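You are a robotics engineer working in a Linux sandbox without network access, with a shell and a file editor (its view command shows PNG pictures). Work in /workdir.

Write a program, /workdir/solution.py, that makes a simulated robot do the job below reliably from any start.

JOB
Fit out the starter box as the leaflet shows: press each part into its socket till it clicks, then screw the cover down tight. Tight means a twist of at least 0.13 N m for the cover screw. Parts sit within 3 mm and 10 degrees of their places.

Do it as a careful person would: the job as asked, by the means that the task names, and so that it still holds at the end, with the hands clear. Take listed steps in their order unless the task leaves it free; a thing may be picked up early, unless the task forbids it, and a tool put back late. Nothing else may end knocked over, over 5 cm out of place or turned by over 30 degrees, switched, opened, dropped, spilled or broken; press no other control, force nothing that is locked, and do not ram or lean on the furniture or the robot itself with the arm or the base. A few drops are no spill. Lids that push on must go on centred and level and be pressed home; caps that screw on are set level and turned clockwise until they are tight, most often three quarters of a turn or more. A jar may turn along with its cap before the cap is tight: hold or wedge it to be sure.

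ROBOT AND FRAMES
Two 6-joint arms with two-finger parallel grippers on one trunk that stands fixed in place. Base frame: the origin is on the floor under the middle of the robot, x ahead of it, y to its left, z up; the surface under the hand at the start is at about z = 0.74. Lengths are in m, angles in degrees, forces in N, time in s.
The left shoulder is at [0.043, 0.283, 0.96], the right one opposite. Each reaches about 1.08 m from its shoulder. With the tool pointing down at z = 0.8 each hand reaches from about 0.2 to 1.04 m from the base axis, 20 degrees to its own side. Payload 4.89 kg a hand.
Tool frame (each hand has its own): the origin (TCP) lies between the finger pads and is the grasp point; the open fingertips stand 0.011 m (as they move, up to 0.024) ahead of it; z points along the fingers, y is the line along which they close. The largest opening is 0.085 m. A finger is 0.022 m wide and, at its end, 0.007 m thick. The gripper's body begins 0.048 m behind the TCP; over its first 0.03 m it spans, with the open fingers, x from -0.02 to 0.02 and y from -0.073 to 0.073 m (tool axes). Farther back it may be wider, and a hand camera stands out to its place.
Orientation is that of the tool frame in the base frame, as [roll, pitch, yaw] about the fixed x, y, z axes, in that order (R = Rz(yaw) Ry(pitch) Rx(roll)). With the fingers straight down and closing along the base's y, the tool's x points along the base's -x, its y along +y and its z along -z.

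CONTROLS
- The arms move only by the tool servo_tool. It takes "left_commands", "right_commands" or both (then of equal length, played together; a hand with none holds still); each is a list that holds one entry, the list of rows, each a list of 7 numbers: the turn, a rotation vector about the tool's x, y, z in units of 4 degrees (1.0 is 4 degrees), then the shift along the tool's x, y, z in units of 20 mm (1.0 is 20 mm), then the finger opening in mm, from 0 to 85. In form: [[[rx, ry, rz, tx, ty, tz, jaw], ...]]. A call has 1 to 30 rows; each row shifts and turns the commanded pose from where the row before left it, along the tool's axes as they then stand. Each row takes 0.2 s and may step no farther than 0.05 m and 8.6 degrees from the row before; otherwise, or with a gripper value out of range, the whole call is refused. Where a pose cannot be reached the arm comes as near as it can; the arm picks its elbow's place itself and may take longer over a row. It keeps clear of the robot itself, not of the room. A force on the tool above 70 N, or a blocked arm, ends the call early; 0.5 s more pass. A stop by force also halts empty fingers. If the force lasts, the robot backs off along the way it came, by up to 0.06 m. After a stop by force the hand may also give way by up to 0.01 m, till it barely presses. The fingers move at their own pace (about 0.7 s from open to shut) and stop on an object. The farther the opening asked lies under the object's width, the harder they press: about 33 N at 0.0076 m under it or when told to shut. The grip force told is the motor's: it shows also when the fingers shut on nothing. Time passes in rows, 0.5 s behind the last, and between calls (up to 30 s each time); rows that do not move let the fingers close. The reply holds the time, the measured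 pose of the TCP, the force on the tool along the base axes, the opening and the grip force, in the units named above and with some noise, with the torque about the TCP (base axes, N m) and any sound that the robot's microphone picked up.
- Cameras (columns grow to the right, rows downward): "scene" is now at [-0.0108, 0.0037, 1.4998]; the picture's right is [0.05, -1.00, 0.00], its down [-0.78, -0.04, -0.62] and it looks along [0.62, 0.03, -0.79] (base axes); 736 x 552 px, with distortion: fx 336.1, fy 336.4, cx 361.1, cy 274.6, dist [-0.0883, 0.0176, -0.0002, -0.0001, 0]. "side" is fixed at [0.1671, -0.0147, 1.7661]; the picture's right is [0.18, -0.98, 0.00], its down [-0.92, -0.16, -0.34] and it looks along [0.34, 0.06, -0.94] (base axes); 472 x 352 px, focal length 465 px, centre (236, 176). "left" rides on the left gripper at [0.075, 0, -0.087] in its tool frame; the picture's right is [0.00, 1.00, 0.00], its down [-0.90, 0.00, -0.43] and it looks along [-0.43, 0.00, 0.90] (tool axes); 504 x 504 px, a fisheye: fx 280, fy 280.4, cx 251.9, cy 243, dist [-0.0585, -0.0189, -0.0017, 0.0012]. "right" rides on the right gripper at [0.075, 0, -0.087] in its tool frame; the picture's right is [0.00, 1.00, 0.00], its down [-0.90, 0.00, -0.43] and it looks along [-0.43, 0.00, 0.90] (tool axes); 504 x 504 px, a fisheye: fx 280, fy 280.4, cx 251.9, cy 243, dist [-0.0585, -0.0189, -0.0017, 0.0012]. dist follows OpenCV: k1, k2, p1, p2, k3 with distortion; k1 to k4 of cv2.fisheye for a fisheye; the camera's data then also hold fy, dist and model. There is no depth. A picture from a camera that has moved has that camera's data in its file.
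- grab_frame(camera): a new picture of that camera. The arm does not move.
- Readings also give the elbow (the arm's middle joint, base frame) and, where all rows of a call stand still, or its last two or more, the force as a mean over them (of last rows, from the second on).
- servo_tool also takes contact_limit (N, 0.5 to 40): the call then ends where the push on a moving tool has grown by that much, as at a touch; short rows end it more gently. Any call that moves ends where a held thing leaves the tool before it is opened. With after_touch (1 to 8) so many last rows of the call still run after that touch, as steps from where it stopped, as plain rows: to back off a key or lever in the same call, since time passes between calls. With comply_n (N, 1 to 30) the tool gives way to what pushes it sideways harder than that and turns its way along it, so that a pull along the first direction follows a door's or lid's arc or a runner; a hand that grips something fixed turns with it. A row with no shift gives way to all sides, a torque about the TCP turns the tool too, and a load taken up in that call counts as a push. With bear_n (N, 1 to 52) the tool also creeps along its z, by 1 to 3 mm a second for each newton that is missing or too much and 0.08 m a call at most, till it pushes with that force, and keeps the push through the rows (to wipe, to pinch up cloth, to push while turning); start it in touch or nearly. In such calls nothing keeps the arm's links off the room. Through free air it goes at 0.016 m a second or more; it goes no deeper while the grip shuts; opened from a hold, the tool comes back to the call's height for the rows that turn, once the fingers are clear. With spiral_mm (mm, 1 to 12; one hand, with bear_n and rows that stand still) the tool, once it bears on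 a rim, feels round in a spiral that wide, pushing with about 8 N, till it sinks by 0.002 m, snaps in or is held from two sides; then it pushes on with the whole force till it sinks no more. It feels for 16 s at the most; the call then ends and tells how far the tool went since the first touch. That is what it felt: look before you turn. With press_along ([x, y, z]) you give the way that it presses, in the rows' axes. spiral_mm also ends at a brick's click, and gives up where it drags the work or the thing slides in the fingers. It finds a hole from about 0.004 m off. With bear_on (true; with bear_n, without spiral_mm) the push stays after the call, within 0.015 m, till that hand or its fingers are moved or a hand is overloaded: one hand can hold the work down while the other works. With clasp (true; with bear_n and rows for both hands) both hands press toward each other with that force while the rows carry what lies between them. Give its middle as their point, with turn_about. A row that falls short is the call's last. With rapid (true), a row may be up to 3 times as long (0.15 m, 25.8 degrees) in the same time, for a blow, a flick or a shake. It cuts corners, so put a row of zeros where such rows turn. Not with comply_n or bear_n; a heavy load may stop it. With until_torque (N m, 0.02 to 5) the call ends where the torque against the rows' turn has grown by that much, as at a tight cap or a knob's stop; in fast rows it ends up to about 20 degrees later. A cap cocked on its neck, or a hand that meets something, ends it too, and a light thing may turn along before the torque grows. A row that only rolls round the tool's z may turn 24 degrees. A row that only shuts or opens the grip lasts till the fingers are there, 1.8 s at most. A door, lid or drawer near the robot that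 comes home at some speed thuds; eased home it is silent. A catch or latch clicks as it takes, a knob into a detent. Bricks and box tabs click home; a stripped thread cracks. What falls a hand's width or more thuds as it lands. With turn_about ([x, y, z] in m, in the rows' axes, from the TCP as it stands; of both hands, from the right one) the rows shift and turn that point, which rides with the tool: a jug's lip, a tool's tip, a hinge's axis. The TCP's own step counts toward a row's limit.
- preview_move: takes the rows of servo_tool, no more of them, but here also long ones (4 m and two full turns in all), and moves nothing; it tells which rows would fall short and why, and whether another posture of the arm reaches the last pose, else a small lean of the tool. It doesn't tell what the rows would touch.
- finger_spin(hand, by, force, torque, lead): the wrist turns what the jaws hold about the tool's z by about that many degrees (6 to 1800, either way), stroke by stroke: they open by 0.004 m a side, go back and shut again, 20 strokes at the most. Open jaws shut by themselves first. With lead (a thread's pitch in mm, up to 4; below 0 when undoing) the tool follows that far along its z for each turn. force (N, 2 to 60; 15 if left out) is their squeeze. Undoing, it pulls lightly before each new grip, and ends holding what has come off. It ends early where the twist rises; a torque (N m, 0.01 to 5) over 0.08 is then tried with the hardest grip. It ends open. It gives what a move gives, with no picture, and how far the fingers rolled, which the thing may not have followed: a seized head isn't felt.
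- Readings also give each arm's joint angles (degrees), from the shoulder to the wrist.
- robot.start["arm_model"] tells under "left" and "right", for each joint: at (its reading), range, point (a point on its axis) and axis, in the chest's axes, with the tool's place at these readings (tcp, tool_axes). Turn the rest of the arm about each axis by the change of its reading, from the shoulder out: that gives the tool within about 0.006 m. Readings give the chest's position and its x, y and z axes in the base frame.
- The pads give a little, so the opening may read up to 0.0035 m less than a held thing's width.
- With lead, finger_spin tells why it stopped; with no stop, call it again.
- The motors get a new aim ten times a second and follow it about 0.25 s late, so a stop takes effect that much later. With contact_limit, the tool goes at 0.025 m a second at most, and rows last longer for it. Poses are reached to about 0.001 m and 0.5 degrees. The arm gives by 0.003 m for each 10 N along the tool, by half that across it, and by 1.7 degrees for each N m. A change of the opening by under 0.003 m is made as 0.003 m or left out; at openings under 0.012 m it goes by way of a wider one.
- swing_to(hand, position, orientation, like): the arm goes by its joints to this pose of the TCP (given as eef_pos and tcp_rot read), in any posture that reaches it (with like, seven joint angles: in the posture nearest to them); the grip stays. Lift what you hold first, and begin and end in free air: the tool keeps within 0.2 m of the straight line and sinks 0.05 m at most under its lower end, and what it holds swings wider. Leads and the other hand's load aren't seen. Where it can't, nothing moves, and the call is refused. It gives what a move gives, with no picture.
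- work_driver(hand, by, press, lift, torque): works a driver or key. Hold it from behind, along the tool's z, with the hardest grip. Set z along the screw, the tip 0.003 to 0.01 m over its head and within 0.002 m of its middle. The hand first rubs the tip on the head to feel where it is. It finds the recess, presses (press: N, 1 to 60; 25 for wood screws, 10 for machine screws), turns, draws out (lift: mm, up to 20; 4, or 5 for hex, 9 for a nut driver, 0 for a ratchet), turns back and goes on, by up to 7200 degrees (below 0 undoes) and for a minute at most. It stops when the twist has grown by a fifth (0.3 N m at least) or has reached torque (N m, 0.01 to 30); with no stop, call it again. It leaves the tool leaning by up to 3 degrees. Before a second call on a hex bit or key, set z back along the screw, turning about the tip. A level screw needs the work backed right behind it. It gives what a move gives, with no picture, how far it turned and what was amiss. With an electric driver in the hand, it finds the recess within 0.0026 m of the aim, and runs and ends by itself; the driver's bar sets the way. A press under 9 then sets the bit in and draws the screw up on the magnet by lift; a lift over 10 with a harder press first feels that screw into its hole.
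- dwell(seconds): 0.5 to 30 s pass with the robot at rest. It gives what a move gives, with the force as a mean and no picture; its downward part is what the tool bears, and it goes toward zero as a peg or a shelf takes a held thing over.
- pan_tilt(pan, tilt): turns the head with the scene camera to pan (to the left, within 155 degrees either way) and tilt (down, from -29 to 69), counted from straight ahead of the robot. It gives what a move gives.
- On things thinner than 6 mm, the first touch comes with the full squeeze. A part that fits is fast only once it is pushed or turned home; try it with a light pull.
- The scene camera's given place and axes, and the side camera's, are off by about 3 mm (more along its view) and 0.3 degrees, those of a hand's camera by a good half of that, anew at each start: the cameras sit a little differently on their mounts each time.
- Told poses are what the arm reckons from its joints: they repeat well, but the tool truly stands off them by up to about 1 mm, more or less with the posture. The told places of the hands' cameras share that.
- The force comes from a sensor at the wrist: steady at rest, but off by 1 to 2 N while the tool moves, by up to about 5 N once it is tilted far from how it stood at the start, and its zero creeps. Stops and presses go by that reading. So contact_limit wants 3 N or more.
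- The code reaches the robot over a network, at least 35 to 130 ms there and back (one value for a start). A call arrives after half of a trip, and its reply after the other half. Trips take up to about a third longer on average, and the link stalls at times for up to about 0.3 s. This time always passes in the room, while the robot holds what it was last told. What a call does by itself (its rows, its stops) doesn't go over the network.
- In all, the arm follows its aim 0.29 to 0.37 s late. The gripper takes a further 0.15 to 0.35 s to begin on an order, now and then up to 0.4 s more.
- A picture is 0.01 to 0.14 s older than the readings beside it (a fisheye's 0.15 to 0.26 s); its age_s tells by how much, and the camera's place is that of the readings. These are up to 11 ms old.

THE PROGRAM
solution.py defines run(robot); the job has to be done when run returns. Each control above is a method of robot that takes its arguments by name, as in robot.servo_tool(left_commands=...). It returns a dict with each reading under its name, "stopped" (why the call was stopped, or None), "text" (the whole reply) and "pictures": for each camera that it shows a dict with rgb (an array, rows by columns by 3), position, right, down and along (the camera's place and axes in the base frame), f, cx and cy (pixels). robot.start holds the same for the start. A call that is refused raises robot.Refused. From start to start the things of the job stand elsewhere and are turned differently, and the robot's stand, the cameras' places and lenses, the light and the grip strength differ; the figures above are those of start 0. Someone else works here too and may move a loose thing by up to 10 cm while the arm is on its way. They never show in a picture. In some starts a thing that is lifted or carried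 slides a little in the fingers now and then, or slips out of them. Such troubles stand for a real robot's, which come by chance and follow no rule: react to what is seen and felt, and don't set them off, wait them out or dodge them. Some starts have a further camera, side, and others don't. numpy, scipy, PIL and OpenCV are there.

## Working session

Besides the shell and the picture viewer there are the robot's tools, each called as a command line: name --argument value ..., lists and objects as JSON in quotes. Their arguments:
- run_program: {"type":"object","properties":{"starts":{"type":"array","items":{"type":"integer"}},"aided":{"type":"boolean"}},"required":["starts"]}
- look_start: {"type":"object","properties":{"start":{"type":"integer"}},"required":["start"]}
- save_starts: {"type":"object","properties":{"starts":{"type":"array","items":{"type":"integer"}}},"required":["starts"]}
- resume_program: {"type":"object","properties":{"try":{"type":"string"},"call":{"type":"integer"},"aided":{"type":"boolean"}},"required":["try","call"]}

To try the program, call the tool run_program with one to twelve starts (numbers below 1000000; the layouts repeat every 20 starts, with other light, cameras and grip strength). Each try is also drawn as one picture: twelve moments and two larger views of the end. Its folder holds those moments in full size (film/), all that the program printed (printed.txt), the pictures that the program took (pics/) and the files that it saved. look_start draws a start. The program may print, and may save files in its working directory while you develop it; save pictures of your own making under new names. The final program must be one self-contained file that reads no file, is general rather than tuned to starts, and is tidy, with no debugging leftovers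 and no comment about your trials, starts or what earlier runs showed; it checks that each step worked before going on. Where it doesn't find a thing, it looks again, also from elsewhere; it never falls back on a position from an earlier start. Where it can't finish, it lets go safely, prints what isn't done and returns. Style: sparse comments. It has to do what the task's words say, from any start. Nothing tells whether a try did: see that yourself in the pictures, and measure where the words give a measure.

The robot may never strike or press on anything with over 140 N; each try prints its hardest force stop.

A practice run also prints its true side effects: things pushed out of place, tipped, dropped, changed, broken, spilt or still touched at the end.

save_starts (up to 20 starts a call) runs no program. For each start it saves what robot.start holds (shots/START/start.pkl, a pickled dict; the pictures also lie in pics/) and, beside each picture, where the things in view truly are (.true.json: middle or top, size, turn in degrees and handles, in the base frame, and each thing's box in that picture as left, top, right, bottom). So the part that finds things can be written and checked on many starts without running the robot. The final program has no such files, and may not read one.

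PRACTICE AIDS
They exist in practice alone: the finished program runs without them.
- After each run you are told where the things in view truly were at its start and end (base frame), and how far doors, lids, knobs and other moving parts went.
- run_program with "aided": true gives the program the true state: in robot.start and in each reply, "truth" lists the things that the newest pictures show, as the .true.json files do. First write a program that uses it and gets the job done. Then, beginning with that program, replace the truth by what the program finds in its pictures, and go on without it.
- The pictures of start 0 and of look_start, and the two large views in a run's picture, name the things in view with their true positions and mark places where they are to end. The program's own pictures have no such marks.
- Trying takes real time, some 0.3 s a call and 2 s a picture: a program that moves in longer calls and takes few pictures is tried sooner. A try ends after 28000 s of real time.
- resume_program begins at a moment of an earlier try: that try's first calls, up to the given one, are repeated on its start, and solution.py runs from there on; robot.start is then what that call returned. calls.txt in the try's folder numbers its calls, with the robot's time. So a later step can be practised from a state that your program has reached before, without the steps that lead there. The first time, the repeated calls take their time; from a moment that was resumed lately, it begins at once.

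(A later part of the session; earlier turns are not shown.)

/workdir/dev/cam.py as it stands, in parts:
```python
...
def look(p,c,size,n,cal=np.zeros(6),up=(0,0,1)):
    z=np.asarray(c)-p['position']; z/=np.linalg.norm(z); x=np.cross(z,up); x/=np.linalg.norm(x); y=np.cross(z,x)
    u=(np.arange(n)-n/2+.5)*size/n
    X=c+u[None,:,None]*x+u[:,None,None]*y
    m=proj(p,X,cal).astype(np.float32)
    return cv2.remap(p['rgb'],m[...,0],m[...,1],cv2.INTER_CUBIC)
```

View /workdir/tmp/a.png

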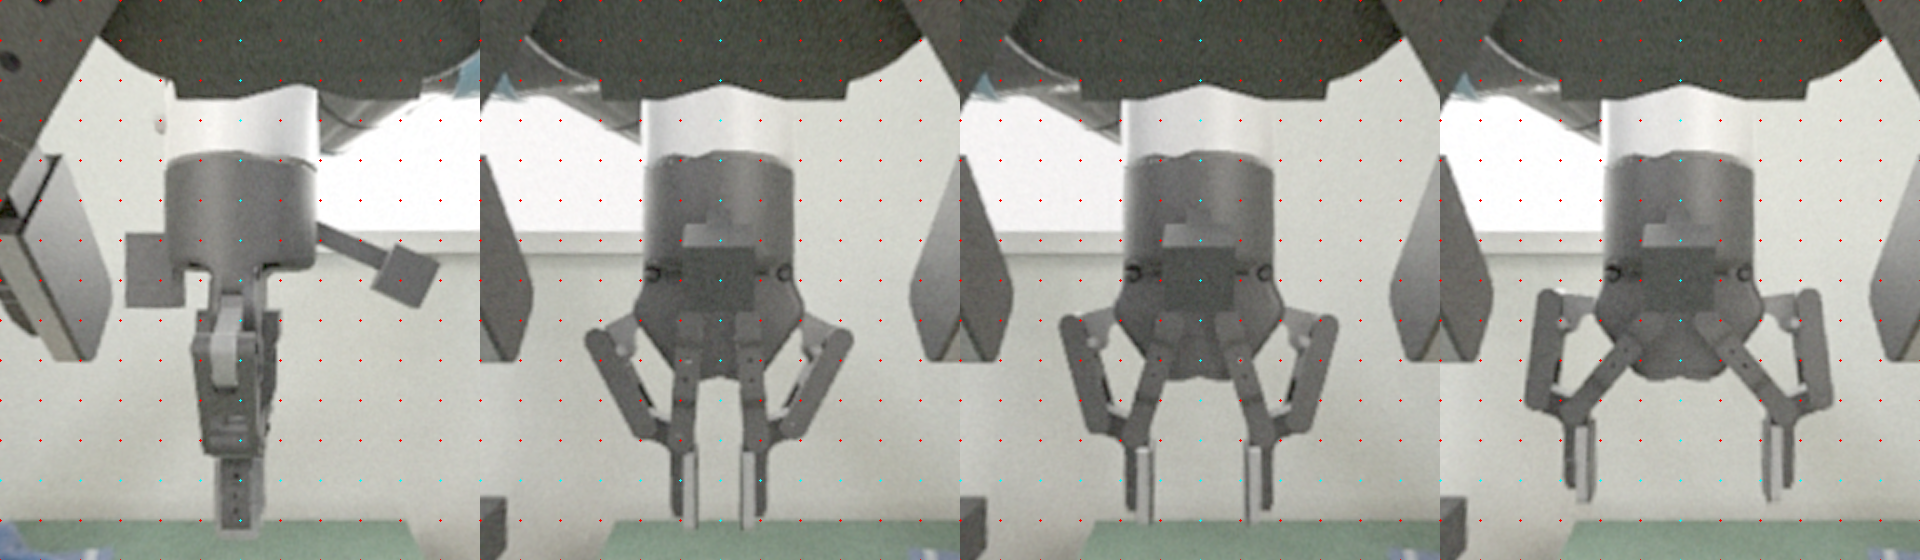

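```bash
cd /workdir
cat > dev/lib1.py <<'E'
import numpy as np, cv2, pickle, time
from scipy.spatial.transform import Rotation as Rot

def rpy(a): return Rot.from_euler('xyz', a, degrees=True).as_matrix()
def rv(v): return cv2.Rodrigues(np.asarray(v,float))[0]
def Rz(a): return rv([0,0,np.radians(a)])
def Ry(a): return rv([0,np.radians(a),0])
def Rx(a): return rv([np.radians(a),0,0])
def unit(v): return v/np.linalg.norm(v,axis=-1,keepdims=True)
DOWN=np.diag([-1.,1,-1]); UP=np.array([0,0,1.])
CAM_P=np.array([0.075,0,-0.087])
CAM_R=np.array([[0,1,0],[-0.9026,0,-0.4305],[-0.4305,0,0.9026]]).T
def tip(w): return 0.0243-0.055+np.sqrt(0.055**2-(w/2-0.0066)**2)

class Arm:
    def __init__(s,robot,side):
        s.r=robot; s.side=side; s.take(robot.start); s.jaw=min(85,s.w*1000); s.cp=s.p.copy(); s.cR=s.R.copy()
        s.root=np.array(robot.start['arm_model'][side]['point'][0])+robot.start['chest position']; s.sg=1 if side=='right' else -1
        s.pics=[]
    def take(s,o):
        s.o=o; s.p=np.array(o[s.side+'_eef_pos']); s.R=rpy(o[s.side+'_tcp_rot']); s.w=o[s.side+'_gripper_width']
        s.f=np.array(o[s.side+'_wrist_force']); s.q=o[s.side+'_joint angles']; s.t=np.array(o[s.side+'_ft_torque'])
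    def link(s,p,z):
        W=p-0.242*z-s.root; th=np.arctan2(W[1],W[0])-s.sg*np.arcsin(0.127/np.hypot(W[0],W[1]))
        return unit(np.cross(z,[-np.sin(th),np.cos(th),0]))
    def twist(s,p,R):
        a=s.link(p,R[:,2]); return np.arctan2(a@R[:,1],-a@R[:,0])
    def path(s,p,R,step=0.04,ang=8):
        t0,t1=s.twist(s.cp,s.cR),s.twist(p,R)
        n=max(1,int(np.ceil(np.linalg.norm(p-s.cp)/step)))
        while True:
            out=[]
            for u in np.arange(1,n+1)/n:
                q=s.cp+u*(p-s.cp); z=unit(s.cR[:,2]*(1-u)+R[:,2]*u); a=s.link(q,z); b=np.cross(z,a); t=t0+u*(t1-t0)
                x=-a*np.cos(t)-b*np.sin(t); out.append((q,np.array([x,np.cross(z,x),z]).T))
            Rs=[s.cR]+[o[1] for o in out]
            m=max(np.degrees(np.linalg.norm(cv2.Rodrigues(a.T@b)[0])) for a,b in zip(Rs,Rs[1:]))
            if m<=ang: return out
            n=max(n+1,int(n*m/ang))
    def run(s,poses,jaw=None,**k):
        jaw=s.jaw if jaw is None else jaw
        for i in range(0,len(poses),30):
            rows=[]
            for p,R in poses[i:i+30]:
                rows.append([float(v) for v in (*np.degrees(Rot.from_matrix(s.cR.T@R).as_rotvec())/4,*(s.cR.T@(p-s.cp)/0.02),jaw)]); s.cp,s.cR=p,R
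            o=s.r.servo_tool(**{s.side+'_commands':[rows]},**k); s.take(o); s.jaw=jaw
            if o['stopped'] or k.get('bear_n'):
                s.cp=s.p.copy(); break
        return o
    def go(s,p,R=None,jaw=None,step=0.04,ang=8,still=0,**k):
        R=s.cR if R is None else R; p=np.array(p,float)
        if not k and np.linalg.norm(s.p-s.cp)>0.01: print('off',s.p-s.cp)
        return s.run(s.path(p,R,step,ang)+[(p,R)]*still,jaw,**k)
    def fix(s):
        s.take(s.r.dwell(seconds=0.5)); p,R=s.cp,s.cR; s.cp,s.cR=s.p.copy(),s.R.copy(); s.go(p,R,still=2)
    def stay(s,n=1,jaw=None,**k): return s.run([(s.cp,s.cR)]*n,jaw,**k)
    def up(s,z,**k): return s.go([s.cp[0],s.cp[1],z],**k)
    def pic(s,tag='',cam=None):
        cam=cam or s.side
        o=s.r.grab_frame(camera=cam); p=o['pictures'][cam]; p.update(tag=tag,tp=s.p.copy(),tR=s.R.copy(),w=s.w,truth=o.get('truth')); s.pics.append(p); return p
    def say(s,tag,O=np.zeros(3)):
        o=s.o; extra={k:v for k,v in o.items() if not any(k.startswith(a) for a in('left','right','chest','head','text','pictures','truth','time')) and v}
        print(tag,np.round((s.p-O)*1000,1),'w',round(s.w*1000,1),'F',s.f,'T',s.t,extra or '')
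    def cam_to(s,pos,target,down):
        z=np.asarray(target,float)-pos; z/=np.linalg.norm(z); y=down-z*np.dot(down,z); y/=np.linalg.norm(y)
        Rc=np.array([np.cross(y,z),y,z]).T; R=Rc@CAM_R.T
        return np.asarray(pos)-R@CAM_P,R
E
cat > dev/e4.py <<'E'
def run(robot):
    A=Arm(robot,'right'); L=Arm(robot,'left')
    T={t['name']:t for t in robot.start['truth']}
    O=np.array(T['starter base']['centre']); O[2]=0.757
    def loc(x,y,z): return O+np.array([x,y,z])/1000
    L.go([0.45,0.5,1.05])
    def truth(n):
        p=A.pic(n); print('   ',[(np.round((np.array(t['centre'])-O)*1000).tolist(),t['yaw'],t['tilt']) for t in p['truth'] if t['name']==n])
    def pick(c,R,w,tz):
        A.go([c[0],c[1],0.88],R,jaw=w+14); A.go([c[0],c[1],tz+tip(w/1000)+0.01],still=1); A.fix(); A.up(tz+tip(w/1000),step=0.01,still=1); A.stay(2,jaw=0); A.say('grip',O); A.up(0.88); A.say('lifted',O)
    def ins(n,x,y,R,z0,w,spiral=None,F=25):
        A.go(loc(x,y,123),R); A.go(loc(x,y,z0+6),still=1); A.fix(); A.say('over',O); truth(n)
        A.go(loc(x,y,z0-12),step=0.002,contact_limit=5); A.say('touch',O)
        if spiral: o=A.stay(3,bear_n=F,spiral_mm=spiral)
        else: o=A.stay(10,bear_n=F)
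        A.say('bear',O); print([l for l in o['text'].split('\n') if not l.startswith(('left','right_','chest','head'))])
        A.stay(1,jaw=w+4); A.say('open',O); A.up(0.88,step=0.02,still=1); truth(n)
    pick(loc(25,-262,0),Rz(90)@DOWN,14,0.768-0.005)
    ins('cartridge fuse',-15.3,58,DOWN,14+7-5+24.3+5,14)
    pick(loc(25,-316,0),Rz(90)@DOWN,14,0.768-0.005)
    ins('cartridge fuse',-44.6+1,58,DOWN,14+7-5+24.3+5,14)
    t=T['green jumper']; pick(t['centre'],Rz(t['yaw']+180)@DOWN,20,0.74+0.012)
    ins('green jumper',-34+1,-46+1,Rz(90)@DOWN,20+12+24.2,20,spiral=3)
    t=T['air switch']; c=np.array(t['centre']); print(t); A.go(c+[0,0,0.1],DOWN,still=2); truth('air switch')
    pickle.dump(A.pics,open('e4.pkl','wb'))
E
cat dev/lib1.py dev/e4.py > solution.py
```

```text
(no output)
```

run_program --starts '[3]' --aided true

```text
start 3: the program ran to its end; ended at 111 s after 54 calls; force stops 2, the hardest at 70 N; side effects: none; picture: runs/005_start3/film.png
truly, at the start (base frame, m): starter cover middle [0.57, 0.39, 0.798], turned 0.0 degrees; start capacitor middle [0.68, -0.223, 0.757], turned -78.0 degrees; air switch middle [0.656, -0.038, 0.771], turned -34.0 degrees; start relay middle [0.554, -0.254, 0.751], turned 55.0 degrees; surge module middle [0.68, 0.1, 0.766], turned -26.0 degrees; overload breaker middle [0.681, -0.107, 0.765], turned 5.0 degrees; red jumper middle [0.538, -0.022, 0.764], turned 15.0 degrees; yellow jumper middle [0.433, -0.115, 0.747], turned -160.0 degrees; green jumper middle [0.429, -0.214, 0.752], turned -172.0 degrees; cartridge fuse middle [0.57, -0.117, 0.768], turned 0.0 degrees; cartridge fuse middle [0.57, -0.171, 0.768], turned 0.0 degrees; cover screw middle [0.498, 0.292, 0.772],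 turned -90.0 degrees; cover screw middle [0.498, -0.01, 0.772], turned -90.0 degrees; starter base middle [0.545, 0.145, 0.793], turned -90.0 degrees; starter kit board middle [0.57, 0.145, 0.755], turned -90.0 degrees; starter box leaflet middle [0.825, 0.185, 0.873], turned -92.0 degrees
truly, at the end (base frame, m): starter cover middle [0.57, 0.39, 0.798], turned 0.0 degrees; start capacitor middle [0.68, -0.223, 0.757], turned -78.0 degrees; air switch middle [0.656, -0.038, 0.771], turned -35.0 degrees; start relay middle [0.546, -0.369, 0.751], turned 39.0 degrees; surge module middle [0.681, 0.1, 0.766], turned -25.0 degrees; overload breaker middle [0.681, -0.107, 0.765], turned 5.0 degrees; red jumper middle [0.538, -0.022, 0.764], turned 11.0 degrees; yellow jumper middle [0.433, -0.115, 0.747], turned -160.0 degrees; green jumper middle [0.423, -0.189, 0.753], turned -169.0 degrees; cartridge fuse middle [0.57, -0.117, 0.768], turned 0.0 degrees; cartridge fuse middle [0.568, -0.171, 0.768], turned 0.0 degrees; cover screw middle [0.498, 0.292, 0.773], turned -90.0 degrees; cover screw middle [0.498, -0.01, 0.773], turned -90.0 degrees; starter kit board middle [0.57, 0.145, 0.755], turned -90.0 degrees; starter box leaflet middle [0.825, 0.185, 0.873], turned -92.0 degrees; starter base middle [0.479, -0.243, 0.792], turned -80.0 degrees
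'stops so far': '2, the hardest at 70 N'}
    [([25.0, -262.0, 11.0], 0.0, 0), ([23.0, -316.0, 11.0], 0.0, 0)]
touch [-43.6  58.5  35.8] w 0.0 F [ 0.4 -0.1  1.7] T [-0.01  0.04  0.  ] {'stopped': "stopped in row 10 (right hand): the force on the tool changed by as much as was asked; the commanded pose now lies on the row's line, as far along as the tool got", 'stops so far': '2, the hardest at 70 N', 'stopped in row 10 (right hand)': "the force on the tool changed by as much as was asked; the commanded pose now lies on the row's line, as far along as the tool got"}
bear [-43.7  58.5  35.6] w 0.0 F [-4.5 -6.1 25.5] T [-0.14  0.18  0.  ] {'stops so far': '2, the hardest at 70 N'}
['time: 55.0', "right joints allow a turn about the tool's z of: [130.0, -220.0]", 'stops so far: 2, the hardest at 70 N']
open [-43.5  58.8  36.7] w 14.4 F [ 0.5 -0.4  3.7] T [ 0.05  0.09 -0.03] {'stops so far': '2, the hardest at 70 N'}
    [([25.0, -262.0, 11.0], 0.0, 0), ([23.0, -316.0, 11.0], 0.0, 0)]
off [ 0.0002  0.0002 -0.015 ]
off [ 0.001  -0.0002 -0.012 ]
grip [-117.5 -359.    15.9] w 80.6 F [ 1.6 -2.6 11.1] T [ 0.21  0.12 -0.01] {'stops so far': '2, the hardest at 70 N'}
lifted [-118.7 -358.    75.8] w 38.8 F [-0.5  0.5  0.2] T [-0.07 -0.07 -0.02] {'stopped': 'stopped in row 2 (right hand): the held thing left the tool; the commanded pose is now the measured one', 'stops so far': '2, the hardest at 70 N', 'stopped in row 2 (right hand)': 'the held thing left the tool; the commanded pose is now the measured one'}
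over [-33.4 -45.1  61.9] w 0.0 F [0.  0.6 0.4] T [-0.1   0.01  0.  ] {'stops so far': '2, the hardest at 70 N'}
    [([-122.0, -334.0, -4.0], -169.0, 8)]
touch [-33.4 -44.9  43.8] w 0.0 F [0.5 0.  0.3] T [0.01 0.07 0.01] {'stops so far': '2, the hardest at 70 N'}
bear [-29.5 -45.4  24.2] w 0.0 F [3.2 2.8 8.3] T [ 0.03 -0.01  0.03] {'the right tool went since the first touch': [0.0036, -0.0007, 0.0], 'stops so far': '2, the hardest at 70 N'}
['time: 103.5', "right joints allow a turn about the tool's z of: [220.0, -120.0]", 'the right tool went since the first touch: [0.0036, -0.0007, 0.0]', 'stops so far: 2, the hardest at 70 N']
open [-29.7 -45.6  24.3] w 23.9 F [ 0.2 -0.3  0.4] T [ 0.    0.02 -0.01] {'stops so far': '2, the hardest at 70 N'}
    [([-122.0, -334.0, -4.0], -169.0, 8)]
{'name': 'air switch', 'centre': [0.656, -0.038, 0.771], 'size': [0.04, 0.053, 0.029], 'yaw': -34.0, 'tilt': 0, 'foot_top_z': [0.757, 0.786]}
    [([111.0, -183.0, 14.0], -35.0, 0)]
```

```bash
cd /workdir; cut -c1-230 runs/005_start3/printed.txt | head -24; python3 - <<'E'
import cv2,glob,numpy as np
f=sorted(glob.glob('runs/005_start3/pics/*right.png'))[1:]
print(f)
cv2.imwrite('tmp/a.png',np.hstack([cv2.imread(x)[::-1,::-1] for x in f[:4]]))
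E
cat runs/005_start3/calls.txt | tr '\n' ';' | sed 's/servo_tool/st/g'
```

```text
grip [  25.7 -261.7   41.6] w 0.0 F [-6.2 -3.5 29.5] T [0.05 0.21 0.  ] 
off [0.0007     0.0003     0.01130145]
lifted [  25.3 -261.7  108.3] w 0.0 F [ 0.7 -0.4 -0.1] T [ 0.04  0.09 -0.02] {'stopped': 'stopped in row 3 (right hand): the held thing left the tool; the commanded pose is now the measured one', 'stopped in row 3 (right hand)': '
over [-14.9  57.8  51.1] w 0.0 F [ 0.  -0.1  0.1] T [0.01 0.   0.  ] 
    [([25.0, -262.0, 11.0], 0.0, 0), ([25.0, -316.0, 11.0], 0.0, 0)]
touch [-15.1  57.7  41.5] w 0.0 F [ 0.4 -1.3  0.5] T [ 0.03  0.08 -0.01] {'stopped': "stopped in row 8 (right hand): the force on the tool changed by as much as was asked; the commanded pose now lies on the row's line, as far alon
bear [-13.7  58.5  37.6] w 0.0 F [-0.8 -1.1  1.7] T [0.09 0.02 0.05] {'stopped': 'stopped in row 10 (right hand): the force on the tool passed its limit at 70 N (the readings are from after the stop); the commanded pose is now the
['time: 25.9', "right joints allow a turn about the tool's z of: [130.0, -210.0]", 'stops so far: 1, the hardest at 70 N', 'stopped in row 10 (right hand): the force on the tool passed its limit at 70 N (the readings are from afte
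open [-14.   54.2  38.3] w 16.7 F [ -2.4 -13.8   3.8] T [ 0.62 -0.12  0.08] {'stops so far': '1, the hardest at 70 N'}
    [([25.0, -262.0, 11.0], 0.0, 0), ([25.0, -316.0, 11.0], 0.0, 0)]
off [ 0.0002 -0.0035 -0.0152]
grip [  26.1 -316.3   41.6] w 0.0 F [-6.8 -2.1 28.3] T [0.02 0.29 0.  ] {'stops so far': '2, the hardest at 70 N'}
off [-0.0005      0.          0.01130145]
lifted [  25.8 -316.3  108. ] w 0.0 F [ 0.4  0.  -0.4] T [-0.02  0.06 -0.02] {'stopped': 'stopped in row 3 (right hand): the held thing left the tool; the commanded pose is now the measured one', 'stops so far': '2, the hardest at
over [-43.3  58.5  50.8] w 0.0 F [ 0.3 -0.2  0.8] T [0.02 0.03 0.  ] {'stops so far': '2, the hardest at 70 N'}
    [([25.0, -262.0, 11.0], 0.0, 0), ([23.0, -316.0, 11.0], 0.0, 0)]
touch [-43.6  58.5  35.8] w 0.0 F [ 0.4 -0.1  1.7] T [-0.01  0.04  0.  ] {'stopped': "stopped in row 10 (right hand): the force on the tool changed by as much as was asked; the commanded pose now lies on the row's line, as far alo
bear [-43.7  58.5  35.6] w 0.0 F [-4.5 -6.1 25.5] T [-0.14  0.18  0.  ] {'stops so far': '2, the hardest at 70 N'}
['time: 55.0', "right joints allow a turn about the tool's z of: [130.0, -220.0]", 'stops so far: 2, the hardest at 70 N']
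open [-43.5  58.8  36.7] w 14.4 F [ 0.5 -0.4  3.7] T [ 0.05  0.09 -0.03] {'stops so far': '2, the hardest at 70 N'}
    [([25.0, -262.0, 11.0], 0.0, 0), ([23.0, -316.0, 11.0], 0.0, 0)]
off [ 0.0002  0.0002 -0.015 ]
off [ 0.001  -0.0002 -0.012 ]
grip [-117.5 -359.    15.9] w 80.6 F [ 1.6 -2.6 11.1] T [ 0.21  0.12 -0.01] {'stops so far': '2, the hardest at 70 N'}
['runs/005_start3/pics/016_right.png', 'runs/005_start3/pics/023_right.png', 'runs/005_start3/pics/038_right.png', 'runs/005_start3/pics/045_right.png', 'runs/005_start3/pics/060_right.png', 'runs/005_start3/pics/067_right.png', 'runs/005_start3/pics/070_right.png']
1 2.1 s st;2 5.2 s st;3 6.7 s st;4 7.9 s dwell;5 9.2 s st;6 11.2 s st;7 12.6 s st;8 13.7 s st;9 16.9 s st;10 18.2 s st;11 19.4 s dwell;12 20.7 s st;13 20.8 s grab_frame;14 23.1 s st;15 25.9 s st;16 27.7 s st;17 29.6 s st;18 29.7 s grab_frame;19 33.1 s st;20 34.5 s st;21 35.7 s dwell;22 37.0 s st;23 39.2 s st;24 40.9 s st;25 42.1 s st;26 45.4 s st;27 46.8 s st;28 47.9 s dwell;29 49.2 s st;30 49.4 s grab_frame;31 52.2 s st;32 55.0 s st;33 57.1 s st;34 59.0 s st;35 59.2 s grab_frame;36 62.1 s st;37 64.5 s st;38 65.6 s dwell;39 67.0 s st;40 68.3 s st;41 74.2 s st;42 75.2 s st;43 78.4 s st;44 79.7 s st;45 80.8 s dwell;46 82.2 s st;47 82.3 s grab_frame;48 85.0 s st;49 103.5 s st;50 105.3 s st;51 107.2 s st;52 107.3 s grab_frame;53 110.9 s st;54 111.0 s grab_frame;
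```

View /workdir/tmp/a.png

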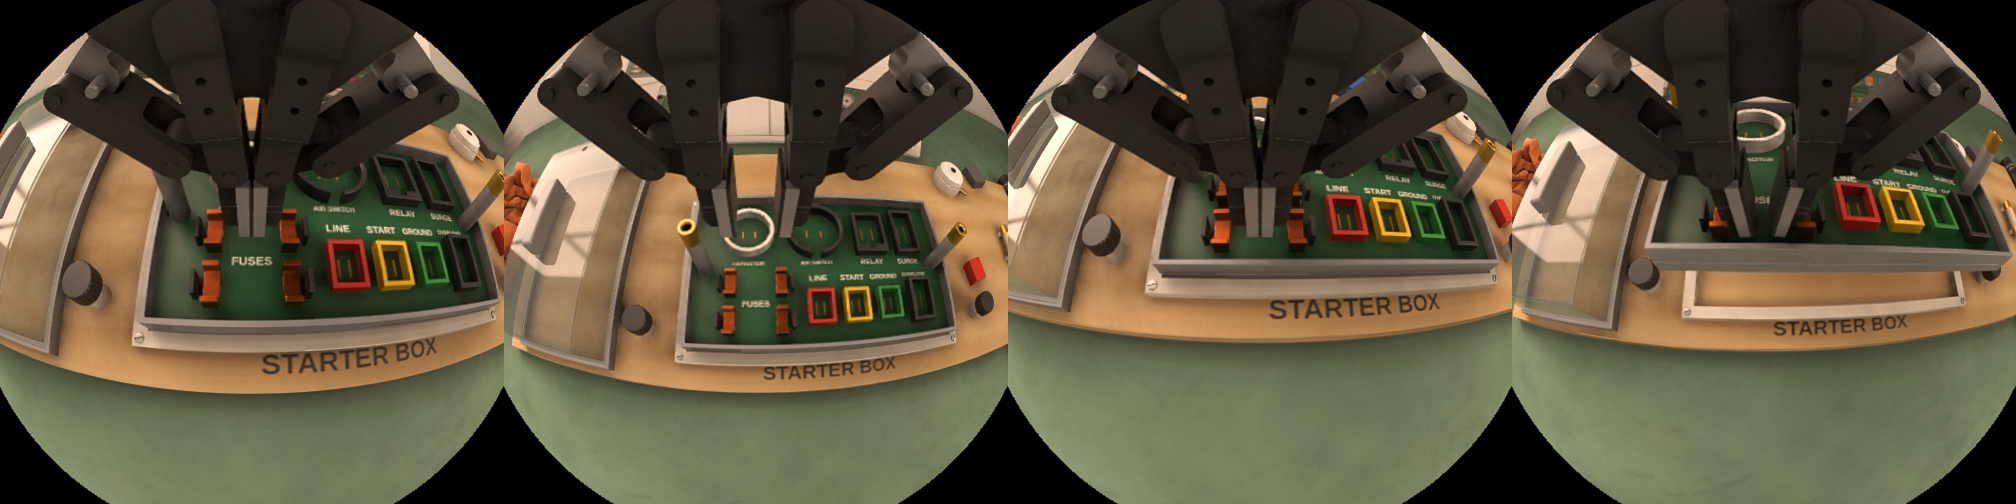

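```bash
cd /workdir
cat > dev/e4.py <<'E'
def run(robot):
    A=Arm(robot,'right'); L=Arm(robot,'left')
    T={t['name']:t for t in robot.start['truth']}
    O=np.array(T['starter base']['centre']); O[2]=0.757
    def loc(x,y,z): return O+np.array([x,y,z])/1000
    L.go([0.45,0.5,1.05])
    def truth(n):
        p=A.pic(n); print('   ',[(np.round((np.array(t['centre'])-O)*1000).tolist(),t['yaw'],t['tilt']) for t in p['truth'] if t['name'] in (n,'starter base')])
    def pick(c,R,w,tz):
        A.go([c[0],c[1],0.88],R,jaw=w+14); A.go([c[0],c[1],tz+tip(w/1000)+0.01],still=1); A.fix(); A.up(tz+tip(w/1000),step=0.01,still=1); A.stay(2,jaw=0); A.say('grip',O); A.up(0.88); A.say('lifted',O)
        assert abs(A.w*1000-w)<4
    def ins(n,x,y,R,z0,w,spiral=None,F=25):
        A.go(loc(x,y,123),R); A.go(loc(x,y,z0+4),still=1); A.fix(); A.say('over',O); truth(n)
        A.go(loc(x,y,z0-12),step=0.002,contact_limit=5); A.say('touch',O)
        if spiral: A.stay(3,bear_n=F,spiral_mm=spiral); A.say('spiral',O)
        for i in range(14):
            A.up(A.cp[2]-0.0015,still=1); A.say('  push',O)
            if A.f[2]>32: break
        A.cp=A.p.copy(); A.stay(1,jaw=w+3); A.say('open',O); A.up(0.88,step=0.02,still=1); truth(n)
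    pick(loc(25,-262,0),DOWN,14,0.768-0.005)
    ins('cartridge fuse',-15.3,58,Rz(90)@DOWN,24+7-5+24.3,14)
    pick(loc(25,-316,0),DOWN,14,0.768-0.005)
    ins('cartridge fuse',-44.6+1,58,Rz(90)@DOWN,24+7-5+24.3,14)
    t=T['green jumper']; pick(t['centre'],Rz(t['yaw']+180)@DOWN,20,0.74+0.012)
    ins('green jumper',-34+1,-46+1,Rz(90)@DOWN,20+12+24.2,20,spiral=3)
    pickle.dump(A.pics,open('e4.pkl','wb'))
E
python3 - <<'E'
s=open('dev/lib1.py').read()
s=s.replace("'truth','time')) and v}","'truth','time','stopped in','stops')) and v}\n        extra={k:(v[:60] if isinstance(v,str) else v) for k,v in extra.items()}")
open('dev/lib1.py','w').write(s)
E
cat dev/lib1.py dev/e4.py > solution.py
```

```text
(no output)
```

run_program --starts '[3]' --aided true

```text
start 3: the program ran to its end; ended at 119 s after 85 calls; force stops 0; side effects: none; picture: runs/006_start3/film.png
truly, at the start (base frame, m): starter cover middle [0.57, 0.39, 0.798], turned 0.0 degrees; start capacitor middle [0.68, -0.223, 0.757], turned -78.0 degrees; air switch middle [0.656, -0.038, 0.771], turned -34.0 degrees; start relay middle [0.554, -0.254, 0.751], turned 55.0 degrees; surge module middle [0.68, 0.1, 0.766], turned -26.0 degrees; overload breaker middle [0.681, -0.107, 0.765], turned 5.0 degrees; red jumper middle [0.538, -0.022, 0.764], turned 15.0 degrees; yellow jumper middle [0.433, -0.115, 0.747], turned -160.0 degrees; green jumper middle [0.429, -0.214, 0.752], turned -172.0 degrees; cartridge fuse middle [0.57, -0.117, 0.768], turned 0.0 degrees; cartridge fuse middle [0.57, -0.171, 0.768], turned 0.0 degrees; cover screw middle [0.498, 0.292, 0.772], turned -90.0 degrees; cover screw middle [0.498, -0.01, 0.772], turned -90.0 degrees; starter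 base middle [0.545, 0.145, 0.793], turned -90.0 degrees; starter kit board middle [0.57, 0.145, 0.755], turned -90.0 degrees; starter box leaflet middle [0.825, 0.185, 0.873], turned -92.0 degrees
truly, at the end (base frame, m): starter cover middle [0.57, 0.39, 0.798], turned 0.0 degrees; start capacitor middle [0.68, -0.223, 0.757], turned -78.0 degrees; air switch middle [0.656, -0.038, 0.771], turned -35.0 degrees; start relay middle [0.554, -0.254, 0.751], turned 55.0 degrees; surge module middle [0.681, 0.1, 0.766], turned -26.0 degrees; overload breaker middle [0.681, -0.107, 0.765], turned 5.0 degrees; red jumper middle [0.538, -0.022, 0.764], turned 16.0 degrees; yellow jumper middle [0.433, -0.115, 0.747], turned -160.0 degrees; green jumper middle [0.511, 0.099, 0.781], turned -90.0 degrees; cartridge fuse middle [0.53, 0.203, 0.78], turned 90.0 degrees; cartridge fuse middle [0.501, 0.203, 0.78], turned 90.0 degrees; cover screw middle [0.498, 0.292, 0.772], turned -90.0 degrees; cover screw middle [0.498, -0.01, 0.772], turned -90.0 degrees; starter base middle [0.545, 0.145, 0.793], turned -90.0 degrees; starter kit board middle [0.57, 0.145, 0.755], turned -90.0 degrees; starter box leaflet middle [0.825, 0.185, 0.873], turned -92.0 degrees
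0011 0.0102]
  push [-42.9  58.9  41.2] w 13.7 F [-4.7 -3.6 24.9] T [-0.05  0.19  0.02] 
off [0.0004 0.0011 0.0116]
  push [-42.8  58.9  41.2] w 13.7 F [-5.1 -4.1 27. ] T [-0.04  0.22  0.02] 
off [0.0005 0.0011 0.0131]
  push [-42.9  59.   40.1] w 13.7 F [-3.2 -3.3 27.4] T [-0.05  0.11  0.02] 
off [0.0004 0.0012 0.0135]
  push [-42.9  59.3  38.6] w 13.7 F [-2.9 -3.1 27.3] T [0.   0.14 0.01] 
off [0.0004 0.0015 0.0135]
  push [-42.9  59.3  38.3] w 13.7 F [-3.7 -4.3 30.1] T [0.   0.16 0.01] 
off [0.0004 0.0015 0.0147]
  push [-42.9  59.3  38.3] w 13.7 F [-4.3 -5.  32.9] T [0.   0.2  0.01] 
open [-42.9  59.2  38.6] w 16.7 F [ 0.1 -1.   0.8] T [0.09 0.   0.03] {'heard': 'pop'}
    [([-15.0, 58.0, 23.0], 90.0, 2), ([-45.0, 58.0, 23.0], 90.0, 4), ([0.0, 0.0, 36.0], -90.0, 0)]
off [-0.0004 -0.0012 -0.0164]
off [-0.0011 -0.0011 -0.0163]
grip [-115.2 -359.4   19.2] w 20.1 F [ 0.3 -0.1  0.4] T [ 0.01  0.04 -0.02] 
lifted [-115.8 -359.8  122.9] w 20.1 F [ 0.3  0.  -0.5] T [-0.01  0.03 -0.02] 
over [-32.7 -44.6  59.5] w 20.1 F [ 0.6 -0.2  0. ] T [0.02 0.08 0.  ] 
    [([-33.0, -46.0, 36.0], -90.0, 0), ([0.0, 0.0, 36.0], -90.0, 0)]
touch [-33.  -44.7  55.4] w 20.1 F [ 0.1 -0.3  0.3] T [0.04 0.02 0.  ] {'stopped': 'stopped in row 5 (right hand): the force on the tool changed'}
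spiral [-33.9 -44.9  48.2] w 20.1 F [-0.3 -0.4  2.6] T [0.   0.01 0.02] {'stopped': 'stopped in row 3 (right hand): it sank and bears again, or i', 'the right tool went since the first touch': [-0.0008, 0.0001, -0.0073], 'heard': 'snap'}
  push [-33.8 -44.9  48.2] w 20.1 F [-0.5 -0.6  5.3] T [-0.06  0.07  0.01] 
  push [-33.8 -44.9  48.2] w 20.1 F [-0.9 -1.2  7.1] T [-0.04  0.1   0.01] 
  push [-33.8 -44.9  48.2] w 20.1 F [-1.9 -2.2 11.9] T [-0.06  0.12  0.  ] 
  push [-33.8 -44.9  48.2] w 20.1 F [-2.6 -2.5 14.2] T [-0.1   0.09  0.01] 
  push [-33.8 -44.8  48.2] w 20.1 F [-3.2 -3.5 18.2] T [-0.12  0.19  0.02] 
  push [-33.8 -44.8  48.2] w 20.1 F [-4.  -4.2 20.7] T [-0.11  0.16  0.01] 
  push [-33.7 -44.8  48.2] w 20.1 F [-4.8 -4.9 25.1] T [-0.15  0.22  0.02] 
off [0.0002 0.0001 0.0105]
  push [-33.7 -44.8  48.2] w 20.1 F [-5.4 -5.5 27.2] T [-0.15  0.22  0.01] 
off [0.0002 0.0001 0.012 ]
  push [-33.6 -44.7  48.2] w 20.1 F [-5.9 -6.6 31.5] T [-0.12  0.31  0.02] 
off [0.0003 0.0002 0.0135]
  push [-33.6 -44.7  48.1] w 20.1 F [-6.9 -6.6 33.7] T [-0.2   0.24  0.03] 
open [-33.6 -44.8  48.1] w 22.8 F [0.5 0.  0.4] T [0.01 0.08 0.  ] 
    [([-34.0, -46.0, 24.0], -90.0, 0), ([0.0, 0.0, 36.0], -90.0, 0)]
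```

```bash
cd /workdir; cut -c1-200 runs/006_start3/printed.txt | head -48
```

```text
grip [  25.1 -262.7   29.8] w 13.7 F [ 0.1 -0.5 -0.3] T [0.07 0.01 0.01] 
lifted [  24.8 -262.6  122.5] w 13.7 F [ 0.3 -0.5 -0.8] T [ 0.06  0.05 -0.01] 
over [-15.5  58.   53.7] w 0.0 F [0.2 0.2 0.6] T [-0.04  0.02  0.  ] 
    [([-15.0, 58.0, 23.0], 90.0, 0), ([25.0, -316.0, 11.0], 0.0, 0), ([0.0, 0.0, 36.0], -90.0, 0)]
touch [-15.3  58.1  53.5] w 0.0 F [ 0.2 -0.4  1.3] T [0.04 0.07 0.  ] {'stopped': 'stopped in row 3 (right hand): the force on the tool changed'}
  push [-15.1  58.2  53.4] w 0.0 F [ 0.2 -0.5  4. ] T [-0.03  0.06  0.  ] 
  push [-14.7  58.2  53.5] w 0.0 F [ 0.  -0.5  6.4] T [-0.05  0.07  0.  ] 
  push [-15.2  58.3  53.4] w 0.0 F [ 0.5 -0.9  8.1] T [0.01 0.06 0.  ] 
  push [-14.5  58.4  53.3] w 0.0 F [-0.4 -1.8 12.2] T [-0.05  0.05  0.01] 
  push [-14.6  58.6  53.2] w 0.0 F [-0.1 -2.3 14.1] T [-0.15  0.04  0.01] 
  push [-14.7  59.1  52.9] w 0.0 F [-0.4 -2.2 18. ] T [-0.13  0.08  0.02] 
  push [-14.7  59.2  52.9] w 0.0 F [-0.9 -0.5 19.4] T [-0.08  0.04  0.03] 
  push [-14.7  59.2  52.9] w 0.0 F [-1.5 -1.  21.6] T [-0.08  0.08  0.02] {'heard': 'snap'}
off [0.0006 0.0011 0.0114]
  push [-14.7  59.2  52.9] w 0.0 F [-2.2 -1.7 25.6] T [-0.12  0.1   0.01] 
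off [0.0006 0.0011 0.0129]
  push [-14.7  59.2  52.8] w 0.0 F [-2.8 -2.8 27.4] T [-0.12  0.09  0.01] 
off [0.0006 0.0011 0.0143]
  push [-14.7  59.2  52.8] w 0.0 F [-3.5 -3.1 31.7] T [-0.12  0.15  0.01] 
off [0.0006 0.0011 0.0158]
  push [-14.7  59.3  52.8] w 0.0 F [-3.7 -3.7 33.1] T [-0.19  0.13  0.01] 
open [-13.7  59.7  53.8] w 16.7 F [ 0.1 -0.2 -0.1] T [0.01 0.   0.  ] 
    [([-15.0, 58.0, 23.0], 90.0, 2), ([25.0, -316.0, 11.0], 0.0, 0), ([0.0, 0.0, 36.0], -90.0, 0)]
off [-0.0007 -0.0012 -0.0172]
off [-0.0006 -0.0008 -0.0171]
grip [  25.6 -315.    29.5] w 13.7 F [ 0.4 -0.1  0.2] T [0.   0.04 0.  ] 
lifted [  25.9 -315.7  121.5] w 13.7 F [ 0.6 -0.2 -0.7] T [ 0.01  0.1  -0.01] 
over [-43.3  57.8  53.7] w 13.7 F [ 0.7 -0.2 -0.2] T [0.03 0.09 0.  ] 
    [([-15.0, 58.0, 23.0], 90.0, 2), ([-43.0, 58.0, 35.0], 90.0, 1), ([0.0, 0.0, 36.0], -90.0, 0)]
touch [-43.3  57.8  41.6] w 13.7 F [0.4 0.2 1. ] T [-0.03  0.07  0.01] {'stopped': 'stopped in row 9 (right hand): the force on the tool changed'}
  push [-43.2  57.9  41.5] w 13.7 F [0.4 0.  2.6] T [-0.05  0.06  0.  ] 
  push [-43.1  58.   41.4] w 13.7 F [-0.4 -0.6  6.8] T [-0.12  0.06  0.01] 
  push [-43.1  58.1  41.4] w 13.7 F [-0.7 -1.5  9.2] T [-0.08  0.09  0.03] 
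  push [-43.   58.2  41.4] w 13.7 F [-1.9 -2.3 13. ] T [-0.13  0.09  0.05] 
  push [-43.   58.5  41.4] w 13.7 F [-2.2 -3.1 14.8] T [-0.08  0.11  0.04] 
  push [-42.9  58.8  41.3] w 13.7 F [-3.2 -3.8 18.6] T [-0.15  0.11  0.04] 
  push [-42.9  58.9  41.3] w 13.7 F [-3.8 -2.2 20.9] T [-0.1   0.16  0.03] {'heard': 'snap'}
off [0.0004 0.0011 0.0102]
  push [-42.9  58.9  41.2] w 13.7 F [-4.7 -3.6 24.9] T [-0.05  0.19  0.02] 
off [0.0004 0.0011 0.0116]
  push [-42.8  58.9  41.2] w 13.7 F [-5.1 -4.1 27. ] T [-0.04  0.22  0.02] 
off [0.0005 0.0011 0.0131]
  push [-42.9  59.   40.1] w 13.7 F [-3.2 -3.3 27.4] T [-0.05  0.11  0.02] 
off [0.0004 0.0012 0.0135]
  push [-42.9  59.3  38.6] w 13.7 F [-2.9 -3.1 27.3] T [0.   0.14 0.01] 
off [0.0004 0.0015 0.0135]
  push [-42.9  59.3  38.3] w 13.7 F [-3.7 -4.3 30.1] T [0.   0.16 0.01] 
off [0.0004 0.0015 0.0147]
```

```bash
cd /workdir; python3 - <<'E'
import sys; sys.path.insert(0,'dev')
from cam import *
import pickle
P=pickle.load(open('runs/006_start3/e4.pkl','rb'))
O=np.array([0.545,0.145,0.757])
ims=[look(p,O+np.array(c)/1000,0.11,480) for p,c in zip(P,[(-30,58,25)]*4+[(-34,-46,35)]*2)]
g=np.vstack([np.hstack(ims[:3]),np.hstack(ims[3:])]); g=(255*(g/255.)**0.7).astype(np.uint8)
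cv2.imwrite('tmp/a.png',g[...,::-1])
E
head -14 runs/006_start3/calls.txt | tr '\n' ';'; ls runs/006_start3/film
```

```text
1 2.1 s servo_tool;2 4.2 s servo_tool;3 5.7 s servo_tool;4 6.9 s dwell;5 8.2 s servo_tool;6 9.5 s servo_tool;7 11.2 s servo_tool;8 12.6 s servo_tool;9 15.8 s servo_tool;10 17.2 s servo_tool;11 18.3 s dwell;12 19.7 s servo_tool;13 19.8 s grab_frame;14 21.1 s servo_tool;00_0s.png
01_11s.png
02_22s.png
03_33s.png
04_45s.png
05_56s.png
06_61s.png
07_73s.png
08_85s.png
09_97s.png
10_109s.png
11_119s.png
```

View /workdir/tmp/a.png

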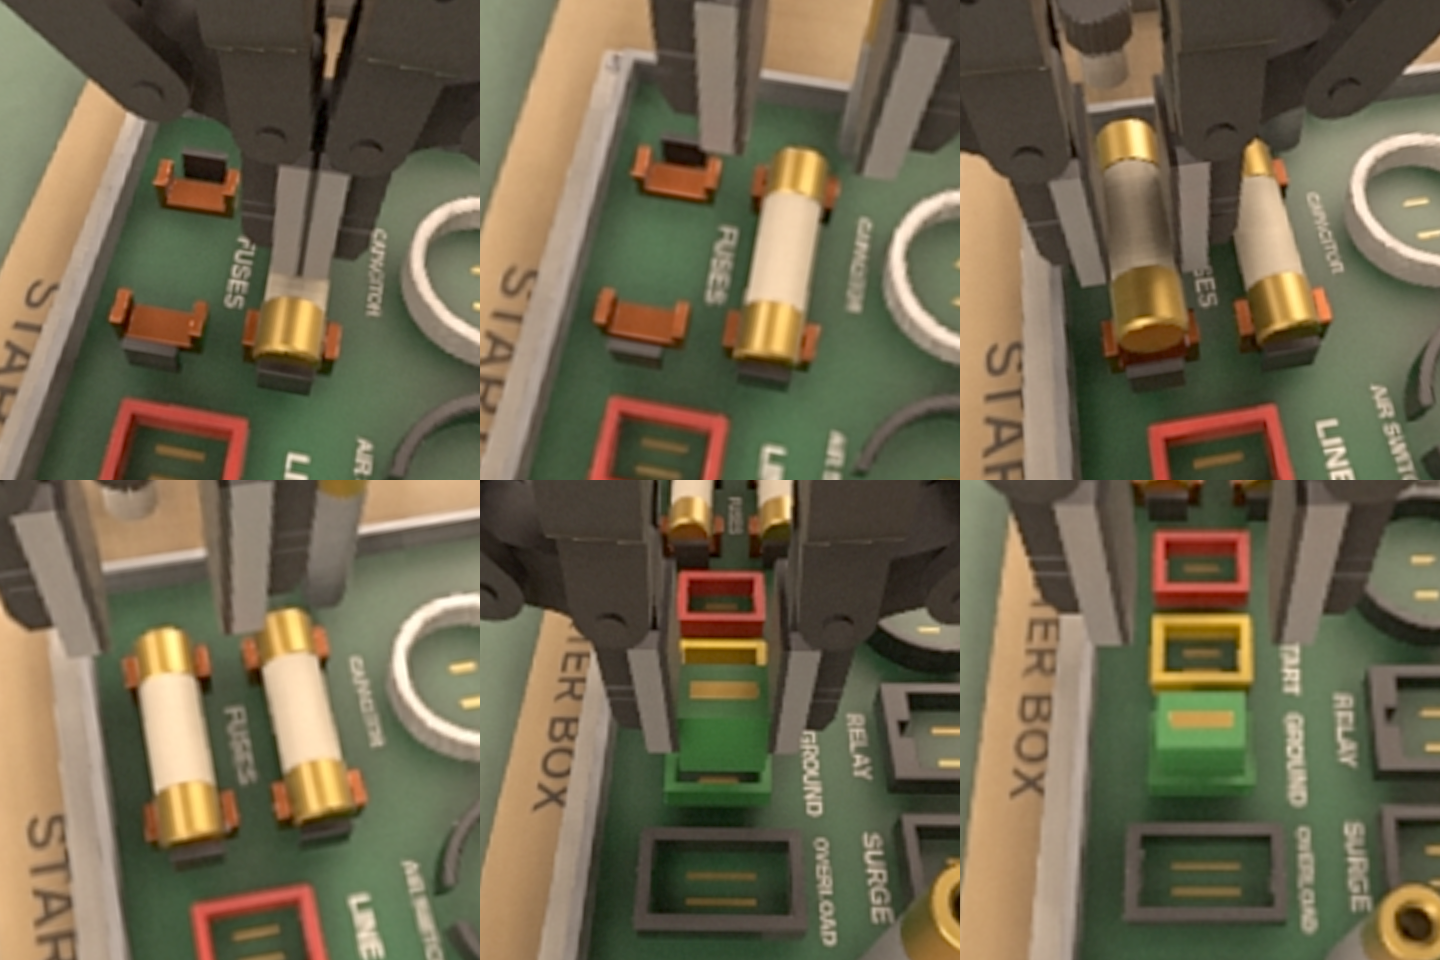

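```bash
cd /workdir
cat > dev/e5.py <<'E'
def run(robot):
    A=Arm(robot,'right'); L=Arm(robot,'left')
    T={t['name']:t for t in robot.start['truth']}
    O=np.array(T['starter base']['centre']); O[2]=0.757
    c=np.array(T['starter cover']['centre'])
    for yaw,tilt in ((0,0),(0,-30),(0,25),(90,0),(90,-30),(-90,0),(-90,-30)):
        R=Rz(yaw)@DOWN@Ry(tilt); p=c+[0,0,0.02]-R@CAM_R[:,2]*0.2-R@CAM_P; p[2]=max(p[2],0.885)
        L.go(p,R,still=3); L.pic('cover')
    for yaw in (0,90,-90):
        L.go(O+[0,0.03,0.12],Rz(yaw)@DOWN,still=3); L.pic('base')
    L.go([0.45,0.5,1.05],DOWN)
    for n in ('overload breaker','start capacitor','start relay','green jumper','yellow jumper','red jumper','surge module','air switch'):
        c=np.array(T[n]['centre'])
        for yaw in (-135,-45,45,135):
            R=Rz(yaw)@DOWN@Ry(-15); p=c-R@CAM_R[:,2]*0.17-R@CAM_P; p[2]=max(p[2],0.83)
            A.go(p,R,still=3); A.pic(n)
    pickle.dump((A.pics,L.pics,T),open('e5.pkl','wb'))
E
cat dev/lib1.py dev/e5.py > solution.py
```

```text
(no output)
```

run_program --starts '[2]' --aided true

```text
start 2: the program ran to its end; ended at 199 s after 92 calls; force stops 0; side effects: none; picture: runs/007_start2/film.png
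truly, at the start (base frame, m): starter cover middle [0.62, 0.24, 0.798], turned 0.0 degrees; start capacitor middle [0.606, -0.378, 0.757], turned 180.0 degrees; air switch middle [0.695, -0.211, 0.771], turned -127.0 degrees; start relay middle [0.727, -0.394, 0.751], turned 135.0 degrees; surge module middle [0.68, -0.309, 0.766], turned 121.0 degrees; overload breaker middle [0.778, -0.239, 0.748], turned 84.0 degrees; red jumper middle [0.455, -0.353, 0.747], turned 156.0 degrees; yellow jumper middle [0.543, -0.323, 0.764], turned -123.0 degrees; green jumper middle [0.587, -0.223, 0.764], turned -44.0 degrees; cartridge fuse middle [0.62, -0.267, 0.768], turned 0.0 degrees; cartridge fuse middle [0.62, -0.321, 0.768], turned 0.0 degrees; cover screw middle [0.548, 0.142, 0.772], turned -90.0 degrees; cover screw middle [0.548, -0.16, 0.772], turned -90.0 degrees; starter base middle [0.595, -0.005, 0.793], turned -90.0 degrees; starter kit board middle [0.62, -0.005, 0.755], turned -90.0 degrees; shop towel middle [0.696, -0.532, 0.756], its own corners [[0.722, -0.554, 0.741], [0.756, -0.465, 0.772], [0.716, -0.425, 0.741], [0.598, -0.639, 0.741]], 27% lying open
truly, at the end (base frame, m): starter cover middle [0.62, 0.24, 0.798], turned 0.0 degrees; start capacitor middle [0.666, -0.379, 0.757], turned 89.0 degrees; air switch middle [0.695, -0.211, 0.771], turned -127.0 degrees; start relay middle [0.727, -0.394, 0.751], turned 135.0 degrees; surge module middle [0.68, -0.309, 0.766], turned 121.0 degrees; overload breaker middle [0.778, -0.239, 0.748], turned 84.0 degrees; red jumper middle [0.455, -0.353, 0.747], turned 156.0 degrees; yellow jumper middle [0.543, -0.323, 0.764], turned -123.0 degrees; green jumper middle [0.587, -0.223, 0.764], turned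 -44.0 degrees; cartridge fuse middle [0.62, -0.267, 0.768], turned 0.0 degrees; cartridge fuse middle [0.62, -0.321, 0.768], turned 0.0 degrees; cover screw middle [0.548, 0.142, 0.772], turned -90.0 degrees; cover screw middle [0.548, -0.16, 0.772], turned -90.0 degrees; starter kit board middle [0.62, -0.005, 0.755], turned -90.0 degrees; starter base middle [0.595, -0.005, 0.793], turned -90.0 degrees; shop towel middle [0.696, -0.532, 0.756], its own corners [[0.722, -0.554, 0.741], [0.756, -0.465, 0.772], [0.716, -0.425, 0.741], [0.598, -0.639, 0.741]], 27% lying open
```

```bash
cd /workdir; python3 - <<'E'
import sys; sys.path.insert(0,'dev')
from cam import *
import pickle
P,L,T=pickle.load(open('runs/007_start2/e5.pkl','rb'))
cal=np.load('tmp/cal2.npy')
ims=[look(p,np.array(T[p['tag']]['centre']),0.07 if 'jumper' not in p['tag'] else 0.042,230,cal) for p in P]
g=np.vstack([np.hstack(ims[i*8:i*8+8]) for i in range(4)])
g=(255*(g/255.)**0.8).astype(np.uint8)
cv2.imwrite('tmp/a.png',g[...,::-1])
ims=[L[i]['rgb'][::-1,::-1] for i in (0,1,3,4)]
cv2.imwrite('tmp/b.png',np.hstack(ims)[...,::-1])
E
```

```text
(no output)
```

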